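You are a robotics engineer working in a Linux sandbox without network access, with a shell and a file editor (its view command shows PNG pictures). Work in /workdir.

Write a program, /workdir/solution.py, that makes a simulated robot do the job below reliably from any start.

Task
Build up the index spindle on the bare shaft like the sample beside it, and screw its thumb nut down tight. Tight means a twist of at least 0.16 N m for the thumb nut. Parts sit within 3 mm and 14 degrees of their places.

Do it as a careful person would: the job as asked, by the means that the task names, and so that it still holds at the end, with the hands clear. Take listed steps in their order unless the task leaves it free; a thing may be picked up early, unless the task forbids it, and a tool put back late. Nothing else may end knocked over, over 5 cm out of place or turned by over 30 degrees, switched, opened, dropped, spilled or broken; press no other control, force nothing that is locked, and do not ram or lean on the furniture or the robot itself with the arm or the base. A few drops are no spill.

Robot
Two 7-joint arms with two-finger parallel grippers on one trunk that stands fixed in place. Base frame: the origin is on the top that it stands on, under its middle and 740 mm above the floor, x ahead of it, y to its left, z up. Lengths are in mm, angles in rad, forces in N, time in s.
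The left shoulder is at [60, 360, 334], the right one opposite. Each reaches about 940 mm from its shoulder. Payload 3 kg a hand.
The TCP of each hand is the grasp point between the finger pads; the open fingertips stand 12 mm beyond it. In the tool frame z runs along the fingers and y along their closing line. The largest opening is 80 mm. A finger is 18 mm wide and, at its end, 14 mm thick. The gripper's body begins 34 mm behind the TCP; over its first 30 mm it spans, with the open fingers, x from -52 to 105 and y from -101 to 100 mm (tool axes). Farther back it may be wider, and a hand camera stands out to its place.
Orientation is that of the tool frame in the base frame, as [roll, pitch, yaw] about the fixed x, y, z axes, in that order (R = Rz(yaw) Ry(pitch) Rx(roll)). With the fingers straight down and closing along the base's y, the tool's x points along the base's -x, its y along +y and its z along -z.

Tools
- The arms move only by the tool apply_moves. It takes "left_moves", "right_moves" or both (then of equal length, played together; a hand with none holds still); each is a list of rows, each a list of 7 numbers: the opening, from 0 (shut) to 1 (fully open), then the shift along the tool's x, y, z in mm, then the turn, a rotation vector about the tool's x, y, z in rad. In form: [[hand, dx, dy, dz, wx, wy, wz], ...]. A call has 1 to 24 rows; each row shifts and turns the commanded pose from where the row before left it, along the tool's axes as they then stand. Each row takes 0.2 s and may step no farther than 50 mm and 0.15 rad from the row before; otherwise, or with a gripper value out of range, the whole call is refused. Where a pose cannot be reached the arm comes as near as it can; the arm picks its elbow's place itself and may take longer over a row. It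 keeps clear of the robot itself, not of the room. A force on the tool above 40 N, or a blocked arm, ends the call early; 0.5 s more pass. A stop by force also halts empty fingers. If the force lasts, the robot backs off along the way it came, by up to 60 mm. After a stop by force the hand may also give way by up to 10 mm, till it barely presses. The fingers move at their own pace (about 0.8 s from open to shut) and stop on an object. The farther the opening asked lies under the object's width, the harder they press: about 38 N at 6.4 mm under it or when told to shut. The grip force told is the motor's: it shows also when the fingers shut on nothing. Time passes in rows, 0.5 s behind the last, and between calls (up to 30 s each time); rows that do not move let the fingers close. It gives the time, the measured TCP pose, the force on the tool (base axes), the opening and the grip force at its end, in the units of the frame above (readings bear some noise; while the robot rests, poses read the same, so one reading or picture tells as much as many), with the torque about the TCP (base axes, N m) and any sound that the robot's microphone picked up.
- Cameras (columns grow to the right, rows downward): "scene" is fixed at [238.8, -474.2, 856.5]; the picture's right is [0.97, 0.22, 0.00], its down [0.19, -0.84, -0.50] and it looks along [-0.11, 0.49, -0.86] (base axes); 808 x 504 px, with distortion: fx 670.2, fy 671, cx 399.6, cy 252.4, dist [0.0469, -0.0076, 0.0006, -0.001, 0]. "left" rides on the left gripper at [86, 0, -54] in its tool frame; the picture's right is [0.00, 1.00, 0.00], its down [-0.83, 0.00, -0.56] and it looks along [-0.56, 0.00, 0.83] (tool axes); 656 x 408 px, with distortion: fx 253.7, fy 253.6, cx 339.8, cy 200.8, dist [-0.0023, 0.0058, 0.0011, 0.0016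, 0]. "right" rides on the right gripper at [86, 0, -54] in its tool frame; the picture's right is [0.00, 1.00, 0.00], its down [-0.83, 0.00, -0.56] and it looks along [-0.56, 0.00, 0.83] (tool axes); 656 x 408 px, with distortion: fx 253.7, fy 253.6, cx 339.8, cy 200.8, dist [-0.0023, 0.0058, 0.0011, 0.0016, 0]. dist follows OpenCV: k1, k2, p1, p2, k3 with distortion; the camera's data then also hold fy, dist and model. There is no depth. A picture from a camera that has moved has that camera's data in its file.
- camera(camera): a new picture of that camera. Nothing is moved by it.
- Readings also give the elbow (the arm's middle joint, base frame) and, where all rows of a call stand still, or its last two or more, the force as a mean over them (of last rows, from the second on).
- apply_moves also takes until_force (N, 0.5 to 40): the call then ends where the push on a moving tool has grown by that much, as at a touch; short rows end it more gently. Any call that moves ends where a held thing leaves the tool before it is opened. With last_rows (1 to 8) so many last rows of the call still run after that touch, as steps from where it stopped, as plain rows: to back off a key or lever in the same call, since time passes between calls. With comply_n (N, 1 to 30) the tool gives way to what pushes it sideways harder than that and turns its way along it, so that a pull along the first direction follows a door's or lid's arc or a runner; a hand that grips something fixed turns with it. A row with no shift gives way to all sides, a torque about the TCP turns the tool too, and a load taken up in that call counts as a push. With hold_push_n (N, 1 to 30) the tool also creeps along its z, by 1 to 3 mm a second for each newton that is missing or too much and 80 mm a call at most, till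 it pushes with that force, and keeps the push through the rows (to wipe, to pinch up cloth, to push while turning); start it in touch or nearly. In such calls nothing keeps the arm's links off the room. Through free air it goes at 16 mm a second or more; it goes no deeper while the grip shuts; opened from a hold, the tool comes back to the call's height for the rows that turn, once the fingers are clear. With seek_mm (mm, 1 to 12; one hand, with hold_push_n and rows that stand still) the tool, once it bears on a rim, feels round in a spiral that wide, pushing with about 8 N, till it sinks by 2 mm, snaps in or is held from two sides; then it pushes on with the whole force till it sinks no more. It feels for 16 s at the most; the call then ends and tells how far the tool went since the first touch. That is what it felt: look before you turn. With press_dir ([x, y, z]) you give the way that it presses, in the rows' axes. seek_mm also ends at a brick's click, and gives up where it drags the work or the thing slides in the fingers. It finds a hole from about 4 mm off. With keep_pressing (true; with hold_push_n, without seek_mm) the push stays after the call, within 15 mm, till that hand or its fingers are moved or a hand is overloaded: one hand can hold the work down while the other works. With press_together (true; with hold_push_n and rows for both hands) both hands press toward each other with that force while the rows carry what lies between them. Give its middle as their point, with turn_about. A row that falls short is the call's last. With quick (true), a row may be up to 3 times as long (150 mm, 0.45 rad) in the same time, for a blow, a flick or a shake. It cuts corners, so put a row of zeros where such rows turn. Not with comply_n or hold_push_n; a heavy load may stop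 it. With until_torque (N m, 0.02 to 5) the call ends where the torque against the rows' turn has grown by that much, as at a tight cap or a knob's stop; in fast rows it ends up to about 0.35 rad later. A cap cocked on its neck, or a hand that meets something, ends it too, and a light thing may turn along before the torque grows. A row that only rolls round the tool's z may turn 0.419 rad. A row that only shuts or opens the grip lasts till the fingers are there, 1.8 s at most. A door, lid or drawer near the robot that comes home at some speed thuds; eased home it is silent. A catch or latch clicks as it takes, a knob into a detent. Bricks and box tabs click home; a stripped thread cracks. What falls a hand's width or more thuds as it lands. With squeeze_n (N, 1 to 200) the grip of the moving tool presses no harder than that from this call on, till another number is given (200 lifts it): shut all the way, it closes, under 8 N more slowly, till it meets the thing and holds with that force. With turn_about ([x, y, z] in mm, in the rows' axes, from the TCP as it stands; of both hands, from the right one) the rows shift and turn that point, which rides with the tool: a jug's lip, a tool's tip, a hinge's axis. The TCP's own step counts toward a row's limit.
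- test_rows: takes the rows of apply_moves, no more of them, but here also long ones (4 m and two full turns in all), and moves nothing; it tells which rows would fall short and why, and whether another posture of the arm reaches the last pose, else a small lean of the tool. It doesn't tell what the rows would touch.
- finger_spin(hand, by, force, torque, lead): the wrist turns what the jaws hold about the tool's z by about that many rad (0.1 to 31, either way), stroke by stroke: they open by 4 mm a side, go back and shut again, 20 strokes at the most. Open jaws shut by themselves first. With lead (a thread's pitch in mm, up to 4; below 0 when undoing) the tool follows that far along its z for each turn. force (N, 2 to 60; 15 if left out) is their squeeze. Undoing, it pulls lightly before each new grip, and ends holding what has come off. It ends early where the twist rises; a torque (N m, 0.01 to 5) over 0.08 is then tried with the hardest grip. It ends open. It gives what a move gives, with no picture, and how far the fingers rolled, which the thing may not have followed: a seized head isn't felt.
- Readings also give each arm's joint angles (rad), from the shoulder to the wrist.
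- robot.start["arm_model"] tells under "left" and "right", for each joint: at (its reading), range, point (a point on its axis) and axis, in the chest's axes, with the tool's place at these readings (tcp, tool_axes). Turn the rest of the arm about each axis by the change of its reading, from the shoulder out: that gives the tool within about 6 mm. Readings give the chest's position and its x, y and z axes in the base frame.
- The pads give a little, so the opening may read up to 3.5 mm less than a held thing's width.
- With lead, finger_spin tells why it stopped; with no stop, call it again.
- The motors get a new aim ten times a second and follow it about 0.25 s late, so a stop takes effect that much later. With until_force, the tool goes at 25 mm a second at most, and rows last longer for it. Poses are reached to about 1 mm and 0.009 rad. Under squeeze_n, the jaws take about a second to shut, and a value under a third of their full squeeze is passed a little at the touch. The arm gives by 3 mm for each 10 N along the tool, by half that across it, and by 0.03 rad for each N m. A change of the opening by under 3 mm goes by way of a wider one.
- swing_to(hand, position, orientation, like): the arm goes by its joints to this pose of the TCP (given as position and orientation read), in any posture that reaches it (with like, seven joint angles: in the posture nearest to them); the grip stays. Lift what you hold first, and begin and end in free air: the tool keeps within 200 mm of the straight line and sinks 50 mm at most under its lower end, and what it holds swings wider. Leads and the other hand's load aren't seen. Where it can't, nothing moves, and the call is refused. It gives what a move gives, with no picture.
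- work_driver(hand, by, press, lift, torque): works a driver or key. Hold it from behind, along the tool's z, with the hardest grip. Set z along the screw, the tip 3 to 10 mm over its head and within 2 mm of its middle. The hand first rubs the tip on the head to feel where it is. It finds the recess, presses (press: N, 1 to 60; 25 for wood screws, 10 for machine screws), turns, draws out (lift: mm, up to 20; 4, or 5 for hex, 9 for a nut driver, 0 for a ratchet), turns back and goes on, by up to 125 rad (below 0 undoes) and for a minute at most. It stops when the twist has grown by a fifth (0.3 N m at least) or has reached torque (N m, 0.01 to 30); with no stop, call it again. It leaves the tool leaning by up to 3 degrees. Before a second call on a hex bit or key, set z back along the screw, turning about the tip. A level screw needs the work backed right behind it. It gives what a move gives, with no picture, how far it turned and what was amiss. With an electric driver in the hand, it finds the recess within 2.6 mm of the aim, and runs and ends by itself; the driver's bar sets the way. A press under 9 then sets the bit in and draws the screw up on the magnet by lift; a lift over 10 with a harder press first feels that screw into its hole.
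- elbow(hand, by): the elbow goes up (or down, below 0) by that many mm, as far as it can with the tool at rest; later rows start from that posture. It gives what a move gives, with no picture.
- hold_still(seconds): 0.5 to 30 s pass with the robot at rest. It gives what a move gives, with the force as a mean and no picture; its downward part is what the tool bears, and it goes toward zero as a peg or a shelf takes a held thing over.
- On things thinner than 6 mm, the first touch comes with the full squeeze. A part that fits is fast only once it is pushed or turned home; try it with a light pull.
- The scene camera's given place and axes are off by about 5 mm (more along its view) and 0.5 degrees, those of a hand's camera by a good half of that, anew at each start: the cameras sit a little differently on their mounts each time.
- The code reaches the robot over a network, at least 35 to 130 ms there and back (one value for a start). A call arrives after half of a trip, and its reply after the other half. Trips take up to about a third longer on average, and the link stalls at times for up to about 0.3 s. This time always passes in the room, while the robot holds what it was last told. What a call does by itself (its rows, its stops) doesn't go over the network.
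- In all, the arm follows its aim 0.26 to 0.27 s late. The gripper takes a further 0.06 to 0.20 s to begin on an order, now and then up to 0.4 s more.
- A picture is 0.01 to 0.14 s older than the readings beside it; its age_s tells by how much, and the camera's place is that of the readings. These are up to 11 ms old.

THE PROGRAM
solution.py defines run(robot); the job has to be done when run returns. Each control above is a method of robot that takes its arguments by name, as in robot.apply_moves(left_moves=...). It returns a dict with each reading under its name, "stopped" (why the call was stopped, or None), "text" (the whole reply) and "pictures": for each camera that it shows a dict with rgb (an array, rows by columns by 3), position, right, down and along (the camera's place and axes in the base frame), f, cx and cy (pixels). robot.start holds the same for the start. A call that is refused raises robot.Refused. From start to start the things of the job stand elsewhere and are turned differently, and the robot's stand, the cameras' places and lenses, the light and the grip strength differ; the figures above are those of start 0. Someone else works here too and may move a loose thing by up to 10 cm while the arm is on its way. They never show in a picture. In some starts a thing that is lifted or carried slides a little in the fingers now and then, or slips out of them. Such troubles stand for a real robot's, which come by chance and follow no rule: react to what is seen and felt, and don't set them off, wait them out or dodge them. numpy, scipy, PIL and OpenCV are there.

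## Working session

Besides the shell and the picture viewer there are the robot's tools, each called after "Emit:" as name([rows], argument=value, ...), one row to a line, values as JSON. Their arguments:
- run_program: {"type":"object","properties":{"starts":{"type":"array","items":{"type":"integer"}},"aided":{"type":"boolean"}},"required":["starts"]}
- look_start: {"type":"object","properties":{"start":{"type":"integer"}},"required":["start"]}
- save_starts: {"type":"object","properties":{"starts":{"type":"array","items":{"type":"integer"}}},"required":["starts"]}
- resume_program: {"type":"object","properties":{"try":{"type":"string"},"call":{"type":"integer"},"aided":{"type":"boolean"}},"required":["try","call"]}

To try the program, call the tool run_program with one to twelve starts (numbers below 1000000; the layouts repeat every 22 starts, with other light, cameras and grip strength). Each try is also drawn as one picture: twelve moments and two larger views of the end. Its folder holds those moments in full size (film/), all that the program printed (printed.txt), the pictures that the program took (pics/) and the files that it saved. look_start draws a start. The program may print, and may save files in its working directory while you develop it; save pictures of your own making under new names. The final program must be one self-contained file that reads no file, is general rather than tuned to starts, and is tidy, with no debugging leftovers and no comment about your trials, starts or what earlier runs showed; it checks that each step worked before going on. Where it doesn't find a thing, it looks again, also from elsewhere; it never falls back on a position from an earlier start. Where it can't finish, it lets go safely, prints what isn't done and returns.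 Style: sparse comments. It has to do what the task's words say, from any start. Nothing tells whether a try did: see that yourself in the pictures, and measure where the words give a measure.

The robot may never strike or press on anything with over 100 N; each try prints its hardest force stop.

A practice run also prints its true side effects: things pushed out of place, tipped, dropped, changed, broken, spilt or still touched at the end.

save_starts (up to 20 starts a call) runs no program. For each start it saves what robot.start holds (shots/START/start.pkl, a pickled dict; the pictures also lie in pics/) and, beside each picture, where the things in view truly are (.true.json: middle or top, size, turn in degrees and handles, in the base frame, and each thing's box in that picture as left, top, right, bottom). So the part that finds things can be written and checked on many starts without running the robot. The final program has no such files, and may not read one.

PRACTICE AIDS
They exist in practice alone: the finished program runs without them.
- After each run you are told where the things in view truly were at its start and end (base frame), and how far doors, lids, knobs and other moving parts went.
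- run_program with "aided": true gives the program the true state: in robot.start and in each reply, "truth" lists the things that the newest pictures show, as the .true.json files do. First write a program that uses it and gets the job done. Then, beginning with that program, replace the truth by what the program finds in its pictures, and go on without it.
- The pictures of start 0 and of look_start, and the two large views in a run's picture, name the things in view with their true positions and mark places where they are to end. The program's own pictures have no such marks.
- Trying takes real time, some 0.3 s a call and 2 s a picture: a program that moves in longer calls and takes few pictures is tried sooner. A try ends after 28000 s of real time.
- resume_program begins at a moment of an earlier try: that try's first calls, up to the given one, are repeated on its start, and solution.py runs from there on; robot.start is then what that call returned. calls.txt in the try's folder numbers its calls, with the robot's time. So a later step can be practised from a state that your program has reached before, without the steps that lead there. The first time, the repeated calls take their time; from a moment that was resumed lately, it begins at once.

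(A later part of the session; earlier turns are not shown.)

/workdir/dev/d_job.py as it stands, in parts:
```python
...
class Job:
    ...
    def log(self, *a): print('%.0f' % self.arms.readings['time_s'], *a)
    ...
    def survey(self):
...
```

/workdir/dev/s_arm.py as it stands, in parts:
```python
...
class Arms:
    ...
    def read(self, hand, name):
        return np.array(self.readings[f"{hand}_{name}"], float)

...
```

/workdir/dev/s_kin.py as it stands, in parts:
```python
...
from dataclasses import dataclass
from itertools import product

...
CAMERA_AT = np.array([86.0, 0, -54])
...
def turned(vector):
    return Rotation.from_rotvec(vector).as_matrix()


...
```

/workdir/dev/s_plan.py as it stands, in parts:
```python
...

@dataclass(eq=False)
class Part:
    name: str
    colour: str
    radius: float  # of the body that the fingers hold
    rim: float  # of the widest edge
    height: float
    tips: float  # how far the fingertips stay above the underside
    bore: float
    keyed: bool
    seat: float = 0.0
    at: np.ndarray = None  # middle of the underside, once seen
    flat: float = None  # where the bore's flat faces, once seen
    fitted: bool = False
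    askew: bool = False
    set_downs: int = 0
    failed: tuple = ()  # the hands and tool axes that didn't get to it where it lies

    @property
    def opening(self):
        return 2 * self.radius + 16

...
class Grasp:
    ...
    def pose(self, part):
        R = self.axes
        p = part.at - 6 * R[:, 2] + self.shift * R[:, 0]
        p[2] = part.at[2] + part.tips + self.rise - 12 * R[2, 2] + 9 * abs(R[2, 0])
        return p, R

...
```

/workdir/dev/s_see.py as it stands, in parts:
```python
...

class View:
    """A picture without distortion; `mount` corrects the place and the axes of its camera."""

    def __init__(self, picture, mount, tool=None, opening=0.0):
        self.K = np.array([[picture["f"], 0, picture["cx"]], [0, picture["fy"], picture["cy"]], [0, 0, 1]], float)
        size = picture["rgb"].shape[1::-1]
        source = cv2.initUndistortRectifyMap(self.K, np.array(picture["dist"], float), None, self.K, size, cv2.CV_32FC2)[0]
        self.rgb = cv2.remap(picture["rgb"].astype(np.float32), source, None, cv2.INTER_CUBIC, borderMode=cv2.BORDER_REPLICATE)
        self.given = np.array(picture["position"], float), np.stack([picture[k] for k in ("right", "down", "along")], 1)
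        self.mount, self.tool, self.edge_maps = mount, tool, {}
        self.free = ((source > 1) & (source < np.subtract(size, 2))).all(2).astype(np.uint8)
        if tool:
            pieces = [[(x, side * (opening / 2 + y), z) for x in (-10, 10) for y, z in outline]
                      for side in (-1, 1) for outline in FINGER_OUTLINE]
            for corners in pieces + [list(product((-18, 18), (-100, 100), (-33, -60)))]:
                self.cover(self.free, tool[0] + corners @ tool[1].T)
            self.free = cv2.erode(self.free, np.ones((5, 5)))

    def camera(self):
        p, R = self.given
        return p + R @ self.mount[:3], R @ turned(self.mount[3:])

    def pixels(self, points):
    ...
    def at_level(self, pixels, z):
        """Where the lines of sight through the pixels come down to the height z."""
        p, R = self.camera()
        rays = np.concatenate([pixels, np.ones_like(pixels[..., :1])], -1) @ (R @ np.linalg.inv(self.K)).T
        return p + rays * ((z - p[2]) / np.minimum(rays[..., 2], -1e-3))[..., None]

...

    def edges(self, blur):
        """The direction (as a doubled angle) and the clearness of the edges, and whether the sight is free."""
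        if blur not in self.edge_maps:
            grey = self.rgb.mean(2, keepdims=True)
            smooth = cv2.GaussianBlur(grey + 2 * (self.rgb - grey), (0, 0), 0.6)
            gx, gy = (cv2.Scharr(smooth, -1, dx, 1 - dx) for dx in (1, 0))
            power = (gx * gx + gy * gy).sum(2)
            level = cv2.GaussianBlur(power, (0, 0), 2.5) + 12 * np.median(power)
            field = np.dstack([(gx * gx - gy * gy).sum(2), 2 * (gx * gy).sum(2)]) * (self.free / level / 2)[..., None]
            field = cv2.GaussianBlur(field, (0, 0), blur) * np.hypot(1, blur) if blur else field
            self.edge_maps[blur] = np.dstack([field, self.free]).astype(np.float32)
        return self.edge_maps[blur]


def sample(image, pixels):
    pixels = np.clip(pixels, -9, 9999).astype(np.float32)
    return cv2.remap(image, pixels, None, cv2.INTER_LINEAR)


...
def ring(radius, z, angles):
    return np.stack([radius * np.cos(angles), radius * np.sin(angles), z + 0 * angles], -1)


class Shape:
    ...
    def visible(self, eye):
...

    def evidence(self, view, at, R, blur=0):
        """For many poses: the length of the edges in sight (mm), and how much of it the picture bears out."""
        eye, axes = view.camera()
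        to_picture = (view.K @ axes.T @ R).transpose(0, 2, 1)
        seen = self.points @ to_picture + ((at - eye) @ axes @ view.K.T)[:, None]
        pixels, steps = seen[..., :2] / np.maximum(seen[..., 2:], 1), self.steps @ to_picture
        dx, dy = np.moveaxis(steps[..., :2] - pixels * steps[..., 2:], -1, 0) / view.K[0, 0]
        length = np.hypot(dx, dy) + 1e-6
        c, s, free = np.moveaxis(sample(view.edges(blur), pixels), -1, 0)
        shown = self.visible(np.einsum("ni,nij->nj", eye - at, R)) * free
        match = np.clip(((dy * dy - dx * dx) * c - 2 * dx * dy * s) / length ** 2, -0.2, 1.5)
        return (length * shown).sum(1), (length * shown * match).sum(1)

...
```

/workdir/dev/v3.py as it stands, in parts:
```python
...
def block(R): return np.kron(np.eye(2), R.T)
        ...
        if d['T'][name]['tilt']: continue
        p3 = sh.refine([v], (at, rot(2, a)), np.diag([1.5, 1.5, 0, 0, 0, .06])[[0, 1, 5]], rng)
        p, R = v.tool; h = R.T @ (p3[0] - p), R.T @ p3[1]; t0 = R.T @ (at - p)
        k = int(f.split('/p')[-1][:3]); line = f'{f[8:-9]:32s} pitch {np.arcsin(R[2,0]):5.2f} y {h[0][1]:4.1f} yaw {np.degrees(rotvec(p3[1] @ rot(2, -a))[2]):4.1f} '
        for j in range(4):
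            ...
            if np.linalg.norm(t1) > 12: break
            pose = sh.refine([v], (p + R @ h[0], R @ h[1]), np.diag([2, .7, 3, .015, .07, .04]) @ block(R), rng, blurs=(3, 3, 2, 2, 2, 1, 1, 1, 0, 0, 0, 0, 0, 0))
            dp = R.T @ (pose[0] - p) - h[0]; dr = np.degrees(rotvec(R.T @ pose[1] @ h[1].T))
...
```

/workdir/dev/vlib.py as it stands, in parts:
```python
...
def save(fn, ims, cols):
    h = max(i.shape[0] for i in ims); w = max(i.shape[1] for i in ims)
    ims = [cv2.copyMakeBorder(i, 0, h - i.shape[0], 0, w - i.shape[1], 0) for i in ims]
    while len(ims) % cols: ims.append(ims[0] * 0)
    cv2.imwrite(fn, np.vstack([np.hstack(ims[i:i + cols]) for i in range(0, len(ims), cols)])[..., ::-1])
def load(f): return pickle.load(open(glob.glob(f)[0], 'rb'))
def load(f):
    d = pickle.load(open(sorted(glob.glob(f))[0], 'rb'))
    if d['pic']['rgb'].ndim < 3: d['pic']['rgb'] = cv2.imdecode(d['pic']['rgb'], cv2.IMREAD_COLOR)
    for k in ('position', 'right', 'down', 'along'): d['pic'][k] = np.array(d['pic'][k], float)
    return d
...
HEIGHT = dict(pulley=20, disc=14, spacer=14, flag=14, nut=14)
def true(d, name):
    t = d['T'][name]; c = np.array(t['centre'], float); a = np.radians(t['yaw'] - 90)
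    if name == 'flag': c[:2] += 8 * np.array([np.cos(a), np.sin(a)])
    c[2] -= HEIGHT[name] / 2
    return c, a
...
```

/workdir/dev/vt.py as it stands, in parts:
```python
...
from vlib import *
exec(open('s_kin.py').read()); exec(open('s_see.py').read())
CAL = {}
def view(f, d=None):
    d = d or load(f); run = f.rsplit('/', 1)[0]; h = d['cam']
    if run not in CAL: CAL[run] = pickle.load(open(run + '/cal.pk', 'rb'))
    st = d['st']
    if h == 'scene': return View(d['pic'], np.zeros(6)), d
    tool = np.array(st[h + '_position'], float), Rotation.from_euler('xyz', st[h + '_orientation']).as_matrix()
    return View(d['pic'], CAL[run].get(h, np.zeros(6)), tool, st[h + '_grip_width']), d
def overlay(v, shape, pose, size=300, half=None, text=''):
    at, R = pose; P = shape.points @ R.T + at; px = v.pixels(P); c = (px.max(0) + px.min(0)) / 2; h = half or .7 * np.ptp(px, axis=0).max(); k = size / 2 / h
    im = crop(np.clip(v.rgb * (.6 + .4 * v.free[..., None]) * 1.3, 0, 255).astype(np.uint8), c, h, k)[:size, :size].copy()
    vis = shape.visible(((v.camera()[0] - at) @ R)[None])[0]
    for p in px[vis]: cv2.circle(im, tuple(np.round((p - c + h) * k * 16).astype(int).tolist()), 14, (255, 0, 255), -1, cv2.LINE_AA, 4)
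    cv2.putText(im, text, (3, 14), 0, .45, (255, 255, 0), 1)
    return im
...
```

```bash
cd /workdir/dev
python3 - <<'E'
s=open('s_see.py').read()
a=s.index('class View:'); b=s.index('        size = picture')
s=s[:a]+'''@dataclass
class Mount:
    """A camera's place and axes (right, down, along) on what carries it, with the correction found for them."""
    position: np.ndarray
    axes: np.ndarray
    error: np.ndarray

    @classmethod
    def given(cls, picture, tool):
        p, R = tool
        axes = Rotation.from_matrix(np.stack([picture[k] for k in ("right", "down", "along")], 1)).as_matrix()
        return cls(R.T @ (picture["position"] - p), R.T @ axes, np.zeros(6))


class View:
    """A picture without distortion. For a hand's camera, `opening` tells where the fingers block the sight."""

    def __init__(self, picture, mount, tool, opening=None):
        self.mount, self.tool, self.edge_maps = mount, tool, {}
        self.K = np.array([[picture["f"], 0, picture["cx"]], [0, picture["fy"], picture["cy"]], [0, 0, 1]], float)
'''+s[b:]
a=s.index('        self.given ='); b=s.index('        self.free = ((')
s=s[:a]+s[b:]
s=s.replace("        if tool:\n","        if opening is not None:\n")
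s=s.replace('''        p, R = self.given
        return p + R @ self.mount[:3], R @ turned(self.mount[3:])
''','''        (p, R), mount = self.tool, self.mount
        return p + R @ (mount.position + mount.axes @ mount.error[:3]), R @ mount.axes @ turned(mount.error[3:])
''')
a=s.index('    def evidence(')
s=s[:a]+'''    def outline(self, view, at, R):
        """For many poses, the edges' pixels, their normals in the picture and their lengths (mm) where they show."""
        eye, axes = view.camera()
        to_picture = (view.K @ axes.T @ R).transpose(0, 2, 1)
        seen = self.points @ to_picture + ((at - eye) @ axes @ view.K.T)[:, None]
        pixels, steps = seen[..., :2] / np.maximum(seen[..., 2:], 1), self.steps @ to_picture
        dx, dy = np.moveaxis(steps[..., :2] - pixels * steps[..., 2:], -1, 0) / view.K[0, 0]
        length = np.hypot(dx, dy) + 1e-6
        return pixels, np.stack([dy / length, -dx / length], -1), length * self.visible(np.einsum("ni,nij->nj", eye - at, R))

    def evidence(self, views, at, R, blur=0):
        """For many poses, the length of the edges in sight and how much of it the pictures bear out."""
        total = 0
        for view in views:
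            pixels, normals, length = self.outline(view, at, R)
            match, free = view.edge_match(pixels, normals, blur)
            total += (np.array([free, match]) * length).sum(-1)
        return total

    def score(self, views, at, R, blur=0):
        length, found = self.evidence(views, at, R, blur)
        return found - 0.3 * length

    def clearness(self, views, pose):
        length, found = self.evidence(views, pose[0][None], pose[1][None])[:, 0]
        return found / (length + 20)

    def moved(self, pose, by):
        R = turned(by[..., 3:]) @ pose[1]
        return pose[0] + by[..., :3] + (pose[1] - R) @ self.middle, R

    def refine(self, views, pose, spread, reaches=(3, 2, 1.5, 1.2, 1, 1, 1, 1), start=None):
        """Draws the edges to those in the pictures. `spread` has a likely shift and turn for each freedom."""
        x, trials = np.zeros(len(spread)) if start is None else start, 0.01 * np.eye(len(spread) + 1, len(spread), -1)
        for reach in reaches:
            stiffness, pull, offsets = np.eye(len(x)), -x, reach * np.linspace(-2.5, 2.5, 21)
            for view in views:
                pixels, normals, length = self.outline(view, *self.moved(pose, (x + trials) @ spread))
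                slope = ((pixels[1:] - pixels[0]) * normals[0]).sum(-1) / 0.01
                match = view.edge_match(pixels[0] + offsets[:, None, None] * normals[0], normals[0], 0)[0]
                odds = np.maximum(match, 0) ** 3 * np.exp(-0.5 * (offsets[:, None] / reach) ** 2)
                sure = odds.max(0) / (odds.max(0) + 0.1)
                weighted = slope * length[0] * sure / reach ** 2
                stiffness += weighted @ slope.T
                pull += weighted @ (offsets @ odds / (odds.sum(0) + 1e-9))
            x = x + np.linalg.solve(stiffness, pull)
        return self.moved(pose, x @ spread)
'''
s=s.replace('''    def edges(self, blur):
        """The direction (as a doubled angle) and the clearness of the edges, and whether the sight is free."""
''','''    def edge_match(self, pixels, normals, blur):
        """How clearly edges with these normals show at the pixels (about 1 if they do), and if the sight is free."""
''')
s=s.replace('''        return self.edge_maps[blur]
''','''        c, s, free = np.moveaxis(sample(self.edge_maps[blur], pixels), -1, 0)
        x, y = normals[..., 0], normals[..., 1]
        return np.clip((x * x - y * y) * c + 2 * x * y * s, -0.2, 1.5) * free, free
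''')
open('s_see.py','w').write(s)
s=open('vt.py').read()
a=s.index('CAL = {}'); b=s.index('def overlay')
s=s[:a]+'''CAL = {}
A0 = Rotation.from_matrix(np.stack([[0, 1, 0], [-.829, 0, -.559], [-.559, 0, .829]], 1)).as_matrix()
def view(f, d=None):
    d = d or load(f); run = f.rsplit('/', 1)[0]; h = d['cam']
    if run not in CAL: CAL[run] = pickle.load(open(run + '/cal3.pk', 'rb'))
    st = d['st']
    if h == 'scene': I = (np.zeros(3), np.eye(3)); return View(d['pic'], Mount.given(d['pic'], I), I), d
    tool = np.array(st[h + '_position'], float), Rotation.from_euler('xyz', st[h + '_orientation']).as_matrix()
    return View(d['pic'], Mount(CAMERA_AT, A0, CAL[run][h]), tool, st[h + '_grip_width']), d
'''+s[b:]
open('vt.py','w').write(s)
s=open('v3.py').read()
s=s.replace("np.diag([1.5, 1.5, 0, 0, 0, .06])[[0, 1, 5]], rng)","np.diag([1.5, 1.5, 0, 0, 0, .15])[[0, 1, 5]])")
s=s.replace("np.diag([2, .7, 3, .015, .07, .04]) @ block(R), rng, blurs=(3, 3, 2, 2, 2, 1, 1, 1, 0, 0, 0, 0, 0, 0))","np.diag([3, .5, 4, .015, .1, .1]) @ block(R), (4, 3, 3, 2, 2, 1.5, 1.2, 1, 1, 1, 1, 1))")
s=s.replace("y {h[0][1]:4.1f}","y {h[0][1]:4.1f} e {np.linalg.norm(p3[0] - at):3.1f}")
open('v3.py','w').write(s)
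E
time (python3 v3.py /tmp/a.png pulley disc > /tmp/o1 & python3 v3.py /tmp/b.png spacer flag nut > /tmp/o2; wait); cat /tmp/o1 /tmp/o2
```

```text
013_start1/p016_pulley           pitch  0.00 y  0.2 e 1.2 yaw  0.1 | -0.9 -0.1  0.4 ty -0.8 rz -1.4 c1.04| -0.8  0.0  0.3 ty -0.8 rz -0.8 c0.94| -0.3 -0.0  0.1 ty -0.5 rz -0.8 c0.79| -0.1 -0.1  0.0 ty -0.4 rz -0.8 c0.79
013_start2/p016_pulley           pitch  0.00 y -0.1 e 1.1 yaw  1.0 | -1.7  0.0  1.0 ty -1.0 rz -0.7 c1.13|  0.4 -0.0 -0.1 ty -0.0 rz -0.1 c0.79| -1.4  0.1  0.9 ty -0.9 rz -0.2 c0.95| -1.5  0.1  0.9 ty -0.9 rz -0.3 c0.96
018_start18/p016_pulley          pitch -0.00 y  0.1 e 0.9 yaw -0.4 | -1.1 -0.0  0.6 ty -0.9 rz  0.5 c1.05| -1.6  0.0  0.9 ty -1.0 rz  0.4 c0.81| -0.3  0.3  0.1 ty -0.6 rz -0.3 c0.75| -0.1  0.1  0.1 ty -0.3 rz -0.2 c0.83
018_start20/p015_pulley          pitch -0.25 y  0.6 e 1.8 yaw -0.9 | -1.4  0.1  0.9 ty -0.6 rz  0.9 c0.94|  1.3 -0.2 -0.7 ty -0.1 rz -0.2 c0.86| -2.0  0.2  1.4 ty -0.6 rz  4.2 c0.80
018_start20/p020_pulley          pitch  0.25 y -0.1 e 0.6 yaw  1.3 | -1.3  0.1  0.7 ty -1.0 rz  0.4 c1.17| -1.3 -0.1  0.8 ty -1.0 rz  0.7 c0.89| -0.2  0.1  0.2 ty -0.1 rz -0.0 c0.96|  0.1 -0.0  0.1 ty  0.1 rz -0.4 c1.02
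018_start21/p012_pulley          pitch -0.00 y -0.4 e 0.3 yaw  0.8 | -1.6  0.1  1.0 ty -1.1 rz  0.5 c1.09| -1.0 -0.0  0.6 ty -0.7 rz  0.4 c0.95| -1.7  0.1  1.0 ty -1.0 rz  0.4 c0.82| -2.0  0.2  1.2 ty -1.1 rz  0.5 c0.83
018_start3/p016_pulley           pitch  0.25 y  0.1 e 0.4 yaw  3.6 | -1.4  0.0  0.9 ty -1.1 rz  0.4 c1.16| -0.7  0.1  0.5 ty -0.5 rz -0.3 c1.00| -0.9  0.1  0.6 ty -0.9 rz -0.4 c0.94| -0.9 -0.0  0.6 ty -0.7 rz  0.2 c0.92
018_start5/p012_pulley           pitch -0.25 y -0.0 e 2.0 yaw  0.4 | -1.0 -0.0  0.7 ty -0.5 rz -0.2 c1.01|  1.4 -0.0 -0.8 ty  0.1 rz -0.2 c0.79| -1.6  0.0  1.1 ty -0.6 rz  0.3 c0.78
018_start5/p021_pulley           pitch  0.00 y -0.4 e 0.8 yaw  1.5 | -1.8  0.0  1.1 ty -1.1 rz -1.1 c1.13|  0.6  0.0 -0.2 ty  0.1 rz  0.0 c0.95|  0.1 -0.0  0.1 ty -0.3 rz  0.3 c0.95| -0.5 -0.0  0.4 ty -0.4 rz  0.3 c0.89
018_start6/p011_pulley           pitch  0.25 y -0.2 e 0.9 yaw -1.1 | -0.8  0.0  0.4 ty -0.9 rz -0.3 c1.08| -0.8 -0.2  0.4 ty -1.0 rz  1.6 c0.78|  0.2  0.0 -0.1 ty -0.1 rz -0.3 c0.99|  0.2  0.0 -0.1 ty -0.1 rz -0.3 c1.04
013_start1/p024_disc             pitch  0.00 y  0.3 e 1.4 yaw -0.2 | -0.1  0.0  0.1 ty -0.2 rz -0.2 c0.86|  0.3  0.1 -0.1 ty  0.8 rz -0.2 c0.56|  0.7 -0.1 -0.4 ty -1.0 rz -0.1 c0.66|  0.8 -0.0 -0.4 ty -0.8 rz -0.2 c0.61
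013_start2/p025_disc             pitch -0.00 y -0.1 e 0.2 yaw -0.1 | -0.1 -0.1  0.3 ty  0.6 rz  0.1 c0.80|  0.8 -0.1 -0.3 ty -0.2 rz -0.3 c0.67| -0.1  0.1  0.1 ty -0.7 rz  0.8 c0.62| -0.4  0.1  0.3 ty -0.4 rz  0.2 c0.63
018_start18/p024_disc            pitch  0.00 y  0.4 e 0.9 yaw -0.4 | -0.3 -0.0  0.4 ty  0.4 rz  0.0 c0.83
018_start18/p029_disc            pitch -0.00 y  0.2 e 0.4 yaw -0.1 | -0.5 -0.0  0.4 ty -0.7 rz  0.1 c0.84| -0.0 -0.1  0.1 ty  0.4 rz  0.2 c0.55|  0.8 -0.2 -0.3 ty -0.1 rz  0.2 c0.68|  0.8 -0.1 -0.3 ty  0.2 rz  0.3 c0.67
018_start20/p028_disc            pitch  0.25 y  0.1 e 0.6 yaw  0.6 | -0.3 -0.0  0.2 ty -0.4 rz  0.2 c0.94| -0.2 -0.0  0.2 ty -0.3 rz  0.2 c0.80|  0.0 -0.0  0.0 ty -0.2 rz -0.1 c0.96|  0.2 -0.0 -0.0 ty -0.2 rz -0.2 c0.93
018_start21/p021_disc            pitch  0.00 y -0.3 e 0.3 yaw -0.3 | -0.5 -0.0  0.3 ty -0.9 rz  0.1 c0.91| -0.2  0.1  0.2 ty -0.2 rz  2.2 c0.61
018_start3/p025_disc             pitch  0.00 y  0.1 e 0.4 yaw  0.6 | -1.1  0.1  1.1 ty -0.2 rz -0.3 c0.76| -0.1  0.0  0.5 ty -0.3 rz -0.6 c0.68| -0.1 -0.0  3.1 ty  0.5 rz  2.4 c0.59 T[-0. -0.  3.] t0
018_start3/p030_disc             pitch -0.00 y  0.2 e 0.9 yaw -0.0 | -0.2  0.1  0.2 ty -0.0 rz -0.3 c0.68|  0.7 -0.1 -0.3 ty -0.5 rz -0.6 c0.55|  0.9 -0.1 -0.4 ty -0.7 rz -0.7 c0.57|  0.8 -0.2 -0.3 ty -0.8 rz  0.4 c0.57
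018_start5/p029_disc             pitch  0.00 y -0.5 e 1.1 yaw -0.4 | -0.4 -0.0  0.5 ty  0.5 rz  0.0 c0.78|  0.9 -0.1 -0.3 ty -0.3 rz  0.6 c0.66|  0.9 -0.1 -0.3 ty -0.7 rz  0.2 c0.67|  0.9 -0.0 -0.2 ty -0.4 rz  0.2 c0.67
018_start6/p020_disc             pitch  0.25 y -0.3 e 0.5 yaw -0.6 | -0.7 -0.0  0.6 ty -0.7 rz  0.2 c0.82| -0.3  0.1  0.4 ty -0.3 rz -0.2 c0.69| -0.1  0.2  0.3 ty -0.1 rz -0.5 c0.80| -0.0  0.1  0.2 ty -0.0 rz -0.4 c0.72
013_start1/p032_spacer           pitch -0.00 y  0.4 e 1.0 yaw -0.1 |  0.3  0.0 -0.2 ty -0.1 rz  0.0 c0.79|  0.2 -0.0 -0.1 ty  0.2 rz  0.0 c0.84|  0.2 -0.0 -0.1 ty  0.1 rz  0.0 c0.82|  0.2 -0.0 -0.1 ty  0.1 rz  0.0 c0.80
013_start2/p033_spacer           pitch  0.00 y  0.1 e 0.7 yaw -0.1 |  0.2  0.0 -0.2 ty -0.2 rz  0.0 c0.89| -0.0  0.1 -0.0 ty -0.3 rz  0.0 c0.92|  0.1  0.0 -0.2 ty -0.4 rz  0.0 c0.99|  0.0  0.1 -0.1 ty -0.4 rz  0.0 c0.90
018_start18/p037_spacer          pitch -0.00 y  0.3 e 0.7 yaw -0.1 |  0.0  0.0 -0.1 ty -0.4 rz  0.0 c0.84| -0.1 -0.0  0.0 ty -0.2 rz  0.0 c0.86| -0.1  0.0 -0.0 ty -0.5 rz  0.0 c1.06|  0.0 -0.0 -0.1 ty -0.4 rz  0.0 c1.01
018_start3/p038_spacer           pitch -0.25 y  0.1 e 1.3 yaw -0.2 |  1.3  0.0 -1.0 ty -0.4 rz  0.0 c0.74|  2.1  0.1 -1.6 ty  1.8 rz  0.0 c0.57|  0.8  0.0 -0.7 ty -0.6 rz  0.0 c0.80
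018_start3/p043_spacer           pitch -0.00 y  0.1 e 1.0 yaw -0.2 |  0.5 -0.0 -0.4 ty -0.3 rz  0.0 c0.80
018_start3/p048_spacer           pitch -0.00 y  0.1 e 0.1 yaw -0.1 |  0.0  0.0 -0.1 ty -0.3 rz  0.0 c0.82| -0.0  0.0 -0.0 ty -0.3 rz  0.0 c0.87| -0.1  0.0 -0.1 ty -0.7 rz  0.0 c0.90| -0.2  0.0 -0.0 ty -0.7 rz  0.0 c0.84
018_start6/p032_spacer           pitch  0.65 y  0.3 e 0.5 yaw -0.7 | -4.3 -0.0  0.4 ty -10.1 rz  0.0 c0.77| -0.6 -0.2  0.3 ty -0.9 rz  0.0 c0.69|  1.0 -0.1 -1.3 ty -3.7 rz  0.0 c0.65
018_start6/p037_spacer           pitch -0.01 y -0.1 e 1.3 yaw -0.1 |  0.5 -0.0 -0.4 ty -0.0 rz  0.0 c0.69|  2.2 -0.2 -1.4 ty  4.3 rz  0.0 c0.65|  0.3 -0.2 -0.2 ty  0.2 rz  0.0 c0.85|  0.2 -0.2 -0.2 ty  0.1 rz  0.0 c0.81
013_start1/p040_flag             pitch -0.01 y -0.1 e 0.2 yaw  0.2 | -0.9 -0.1  0.7 ty -0.1 rz  0.4 c0.93| -0.4 -0.0  0.4 ty -0.6 rz  0.1 c0.88| -0.4 -0.0  0.4 ty -0.6 rz  0.4 c0.90| -0.3 -0.0  0.3 ty -0.5 rz  0.7 c0.89
013_start2/p041_flag             pitch -0.00 y  0.3 e 0.6 yaw  0.4 | -0.7 -0.2  0.6 ty -0.1 rz  0.6 c0.90| -0.5 -0.2  0.5 ty -0.5 rz  0.2 c0.85| -0.4 -0.2  0.4 ty -0.3 rz  0.2 c0.89| -0.4 -0.1  0.4 ty -0.4 rz  0.2 c0.88
018_start18/p045_flag            pitch -0.41 y  0.1 e 1.2 yaw  3.1 | -0.5  0.2  0.7 ty  0.8 rz -0.8 c0.68
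018_start3/p057_flag             pitch  0.26 y  0.1 e 0.2 yaw -0.0 | -0.8  0.1  0.5 ty -1.1 rz -0.4 c0.86| -0.9  0.1  0.7 ty -1.1 rz -0.2 c0.87| -0.8  0.0  0.6 ty -1.6 rz -0.3 c0.86
018_start3/p062_flag             pitch  0.26 y  0.3 e 0.6 yaw  1.6 | -1.1 -0.0  0.7 ty -0.8 rz  0.4 c0.66| -0.7 -0.2  3.2 ty  3.6 rz  2.0 c0.63 T[-0. -1.  4.] t4|  0.2 -0.4  2.7 ty  4.7 rz  4.0 c0.61 T[-0. -1.  3.] t4|  0.3 -0.4  2.6 ty  4.6 rz  4.3 c0.60 T[-1. -1.  4.] t4
018_start6/p045_flag             pitch -0.29 y  0.0 e 1.0 yaw -0.6 | -1.2 -0.1  0.8 ty -1.3 rz  0.0 c0.80| -0.6 -0.1  0.7 ty -0.6 rz  0.1 c0.77| -0.5 -0.1  0.6 ty -0.4 rz  0.2 c0.80
018_start6/p050_flag             pitch -0.01 y  0.0 e 0.3 yaw  0.0 | -1.4 -0.2  1.0 ty -1.3 rz  0.2 c0.83| -0.9 -0.2  0.7 ty -0.3 rz  0.7 c0.88| -1.0 -0.2  0.7 ty -0.4 rz  0.6 c0.87| -0.9 -0.2  0.7 ty -0.5 rz  0.4 c0.78
013_start2/p049_nut              pitch -0.00 y  0.2 e 0.8 yaw -0.1 | -0.0  0.0 -0.0 ty -0.2 rz  0.0 c1.04| -0.2 -0.0  0.1 ty -0.0 rz  0.0 c0.98| -0.3 -0.1  0.1 ty -0.2 rz  0.0 c1.04| -0.4  0.0  0.2 ty -0.3 rz  0.0 c1.01
018_start3/p070_nut              pitch  0.00 y  0.1 e 0.6 yaw -0.2 | -0.2 -0.0  0.0 ty -0.5 rz  0.0 c0.90| -0.5 -0.0  0.3 ty -0.2 rz  0.0 c0.90| -0.5 -0.2  0.3 ty -0.4 rz  0.0 c0.82| -0.7 -0.1  0.3 ty -0.7 rz  0.0 c0.80
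018_start6/p058_nut              pitch  0.01 y  0.3 e 0.8 yaw  0.4 | -1.0  0.0  0.8 ty -0.1 rz  0.0 c1.05| -1.3 -0.0  1.0 ty -0.1 rz  0.0 c1.07| -1.0 -0.0  0.8 ty  0.0 rz  0.0 c1.05
018_start6/p063_nut              pitch -0.00 y -0.2 e 0.8 yaw  0.0 | -0.5  0.0  0.3 ty -0.4 rz  0.0 c0.97| -0.4 -0.0  0.3 ty -0.2 rz  0.0 c0.98| -0.2 -0.0  0.2 ty  0.1 rz  0.0 c0.92| -0.5 -0.1  0.3 ty -0.0 rz  0.0 c0.89
real	0m14.777s
user	0m25.966s
sys	0m1.886s
```

```bash
cd /workdir/dev; cat > v4.py <<'E'
from vt import *
import collections
S = collections.defaultdict(list)
def chroma(rgb): l = np.log(rgb + 8); return np.stack([l[..., 0] - l[..., 1], l[..., 2] - l[..., 1]], -1)
for f in sorted(glob.glob('../runs/01[38]*/p*survey.pkl') + glob.glob('../runs/01[38]*/p*cal*.pkl') + glob.glob('../runs/01[38]*/p*hover.pkl')):
    v, d = view(f); ch = chroma(np.maximum(v.rgb, 0))
    P = v.at_level(np.mgrid[:656:4, :408:4].T.astype(float), 0); m = (P[..., 0] > 100) & (P[..., 0] < 430) & (abs(P[..., 1]) < 250) & (v.free[::4, ::4] > 0)
    if m.sum() < 200: continue
    b = np.median(ch[::4, ::4][m], 0); S['bench'].append(b); S['spread'].append(np.percentile(np.linalg.norm(ch[::4, ::4][m] - b, axis=1), [50, 75]))
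    for name in HEIGHT:
        if name not in d['T']: continue
        at, a = true(d, name)
        if at[2] > 2 or d['T'][name]['tilt'] or name not in [t['name'].split()[-1] for t in d['st']['truth']]: continue
        px = v.pixels(at + ring(8.8, HEIGHT[name], np.arange(12) * pi / 6))[None]
        if sample(v.free, px).min() < 1: continue
        S[name].append(np.r_[np.median(sample(ch, px)[0], 0) - b, np.median(sample(v.rgb, px)[0, :, 1]) / np.median(v.rgb[::4, ::4, 1][m])])
    px = v.pixels(np.array([[449 + 5, y, 40.] for y in range(-300, 300, 10)]))[None]; ok = sample(v.free, px)[0] > 0
    if ok.sum() > 5: S['wall'].append(np.r_[np.median(sample(ch, px)[0, ok], 0) - b, np.median(sample(v.rgb, px)[0, ok, 1]) / np.median(v.rgb[::4, ::4, 1][m])])
    px = v.pixels(np.array([[155 + x, d['T']['base']['centre'][1] + y, 20.] for x in (-33, 33) for y in (-20, 0, 20)]))[None]; ok = sample(v.free, px)[0] > 0
    if ok.sum() > 5: S['plate'].append(np.r_[np.median(sample(ch, px)[0, ok], 0) - b, np.median(sample(v.rgb, px)[0, ok, 1]) / np.median(v.rgb[::4, ::4, 1][m])])
for k, x in S.items(): print(k, len(x), *np.percentile(x, [0, 5, 50, 95, 100], axis=0))
E
python3 v4.py
```

```text
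bench 145 [-0.35 -0.21] [-0.34 -0.2 ] [-0.27 -0.12] [-0.21 -0.07] [-0.04  0.01]
spread 145 [0.01 0.02] [0.02 0.03] [0.02 0.04] [0.03 0.11] [0.16 0.28]
pulley 63 [0.04 0.01 0.65] [0.25 0.12 1.19] [0.26 0.13 1.39] [0.27 0.15 2.03] [0.31 0.17 2.26]
spacer 84 [-0.39  0.47  0.61] [-0.19  0.5   0.68] [-0.11  0.56  0.89] [0.02 0.64 1.19] [0.04 0.65 1.63]
flag 82 [0.74 0.02 0.4 ] [0.83 0.09 0.45] [1.06 0.11 0.59] [1.18 0.14 0.94] [1.22 0.14 1.12]
nut 82 [ 0.21 -0.66  0.78] [ 0.25 -0.65  0.93] [ 0.47 -0.59  1.15] [ 0.5  -0.07  2.08] [0.51 0.26 2.31]
wall 58 [0.24 0.07 0.92] [0.24 0.07 1.12] [0.25 0.08 1.28] [0.26 0.09 1.44] [0.26 0.09 1.46]
plate 84 [0.1  0.09 0.34] [0.23 0.2  0.37] [0.24 0.22 0.47] [0.25 0.24 0.69] [0.26 0.24 0.82]
disc 71 [0.24 0.11 0.9 ] [0.25 0.11 1.03] [0.26 0.13 1.26] [0.27 0.15 2.1 ] [0.29 0.16 2.25]
```

```bash
cd /workdir/dev; python3 - <<'E'
s=open('s_see.py').read()
s=s.replace('''    def edge_match(self''','''    @cached_property
    def colours(self):
        """For each pixel the number of its colour in COLOURS, judged against the green mat."""
        light = np.log(cv2.GaussianBlur(self.rgb, (0, 0), 0.8).clip(0) + 8)
        tone = np.dstack([light[..., 0] - light[..., 1], light[..., 2] - light[..., 1], 0.12 * light[..., 1]])
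        green = (tone[..., 0] < -0.15) & (abs(tone[..., 1] + 0.13) < 0.15)
        tone -= np.median(tone[green], 0) if green.sum() > 500 else (-0.27, -0.13, 0.56)
        return np.argmin([((tone - colour) ** 2).sum(2) for colour in COLOURS.values()], 0)

    def shows(self, colour):
        return (self.colours == list(COLOURS).index(colour)) * self.free

    def edge_match(self''')
s=s.replace('''

@dataclass
class Mount''','''COLOURS = {"mat": (0, 0, 0), "grey": (0.26, 0.12, 0.04), "black": (0.24, 0.22, -0.1), "brown": (0.45, 0.03, -0.14),
           "red": (0.9, 0.11, -0.06), "yellow": (0.38, -0.45, 0), "blue": (-0.11, 0.5, -0.04)}


@dataclass
class Mount''')
open('s_see.py','w').write(s)
s=open('s_kin.py').read()
s=s.replace("from itertools import product","from functools import cached_property\nfrom itertools import product")
open('s_kin.py','w').write(s)
E
cat > v5.py <<'E'
from vt import *
pal = np.array([[0, 90, 0], [220, 220, 220], [40, 40, 60], [90, 50, 20], [255, 0, 0], [255, 255, 0], [0, 0, 255]], np.uint8)
ims = []
for f in ['013_start1/p000', '018_start5/p004', '018_start6/p002','018_start20/p004', '018_start21/p024', '018_start21/p027', '018_start18/p049', '018_start18/p047']:
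    v, d = view(glob.glob('../runs/' + f + '*')[0]); ims += [v.rgb.clip(0, 255).astype(np.uint8)[:408, :656], pal[v.colours][:408, :656]]
save('/tmp/a.png', [cv2.resize(i, None, fx=.75, fy=.75, interpolation=cv2.INTER_AREA) for i in ims], 4)
E
python3 v5.py
```

```text
(no output)
```

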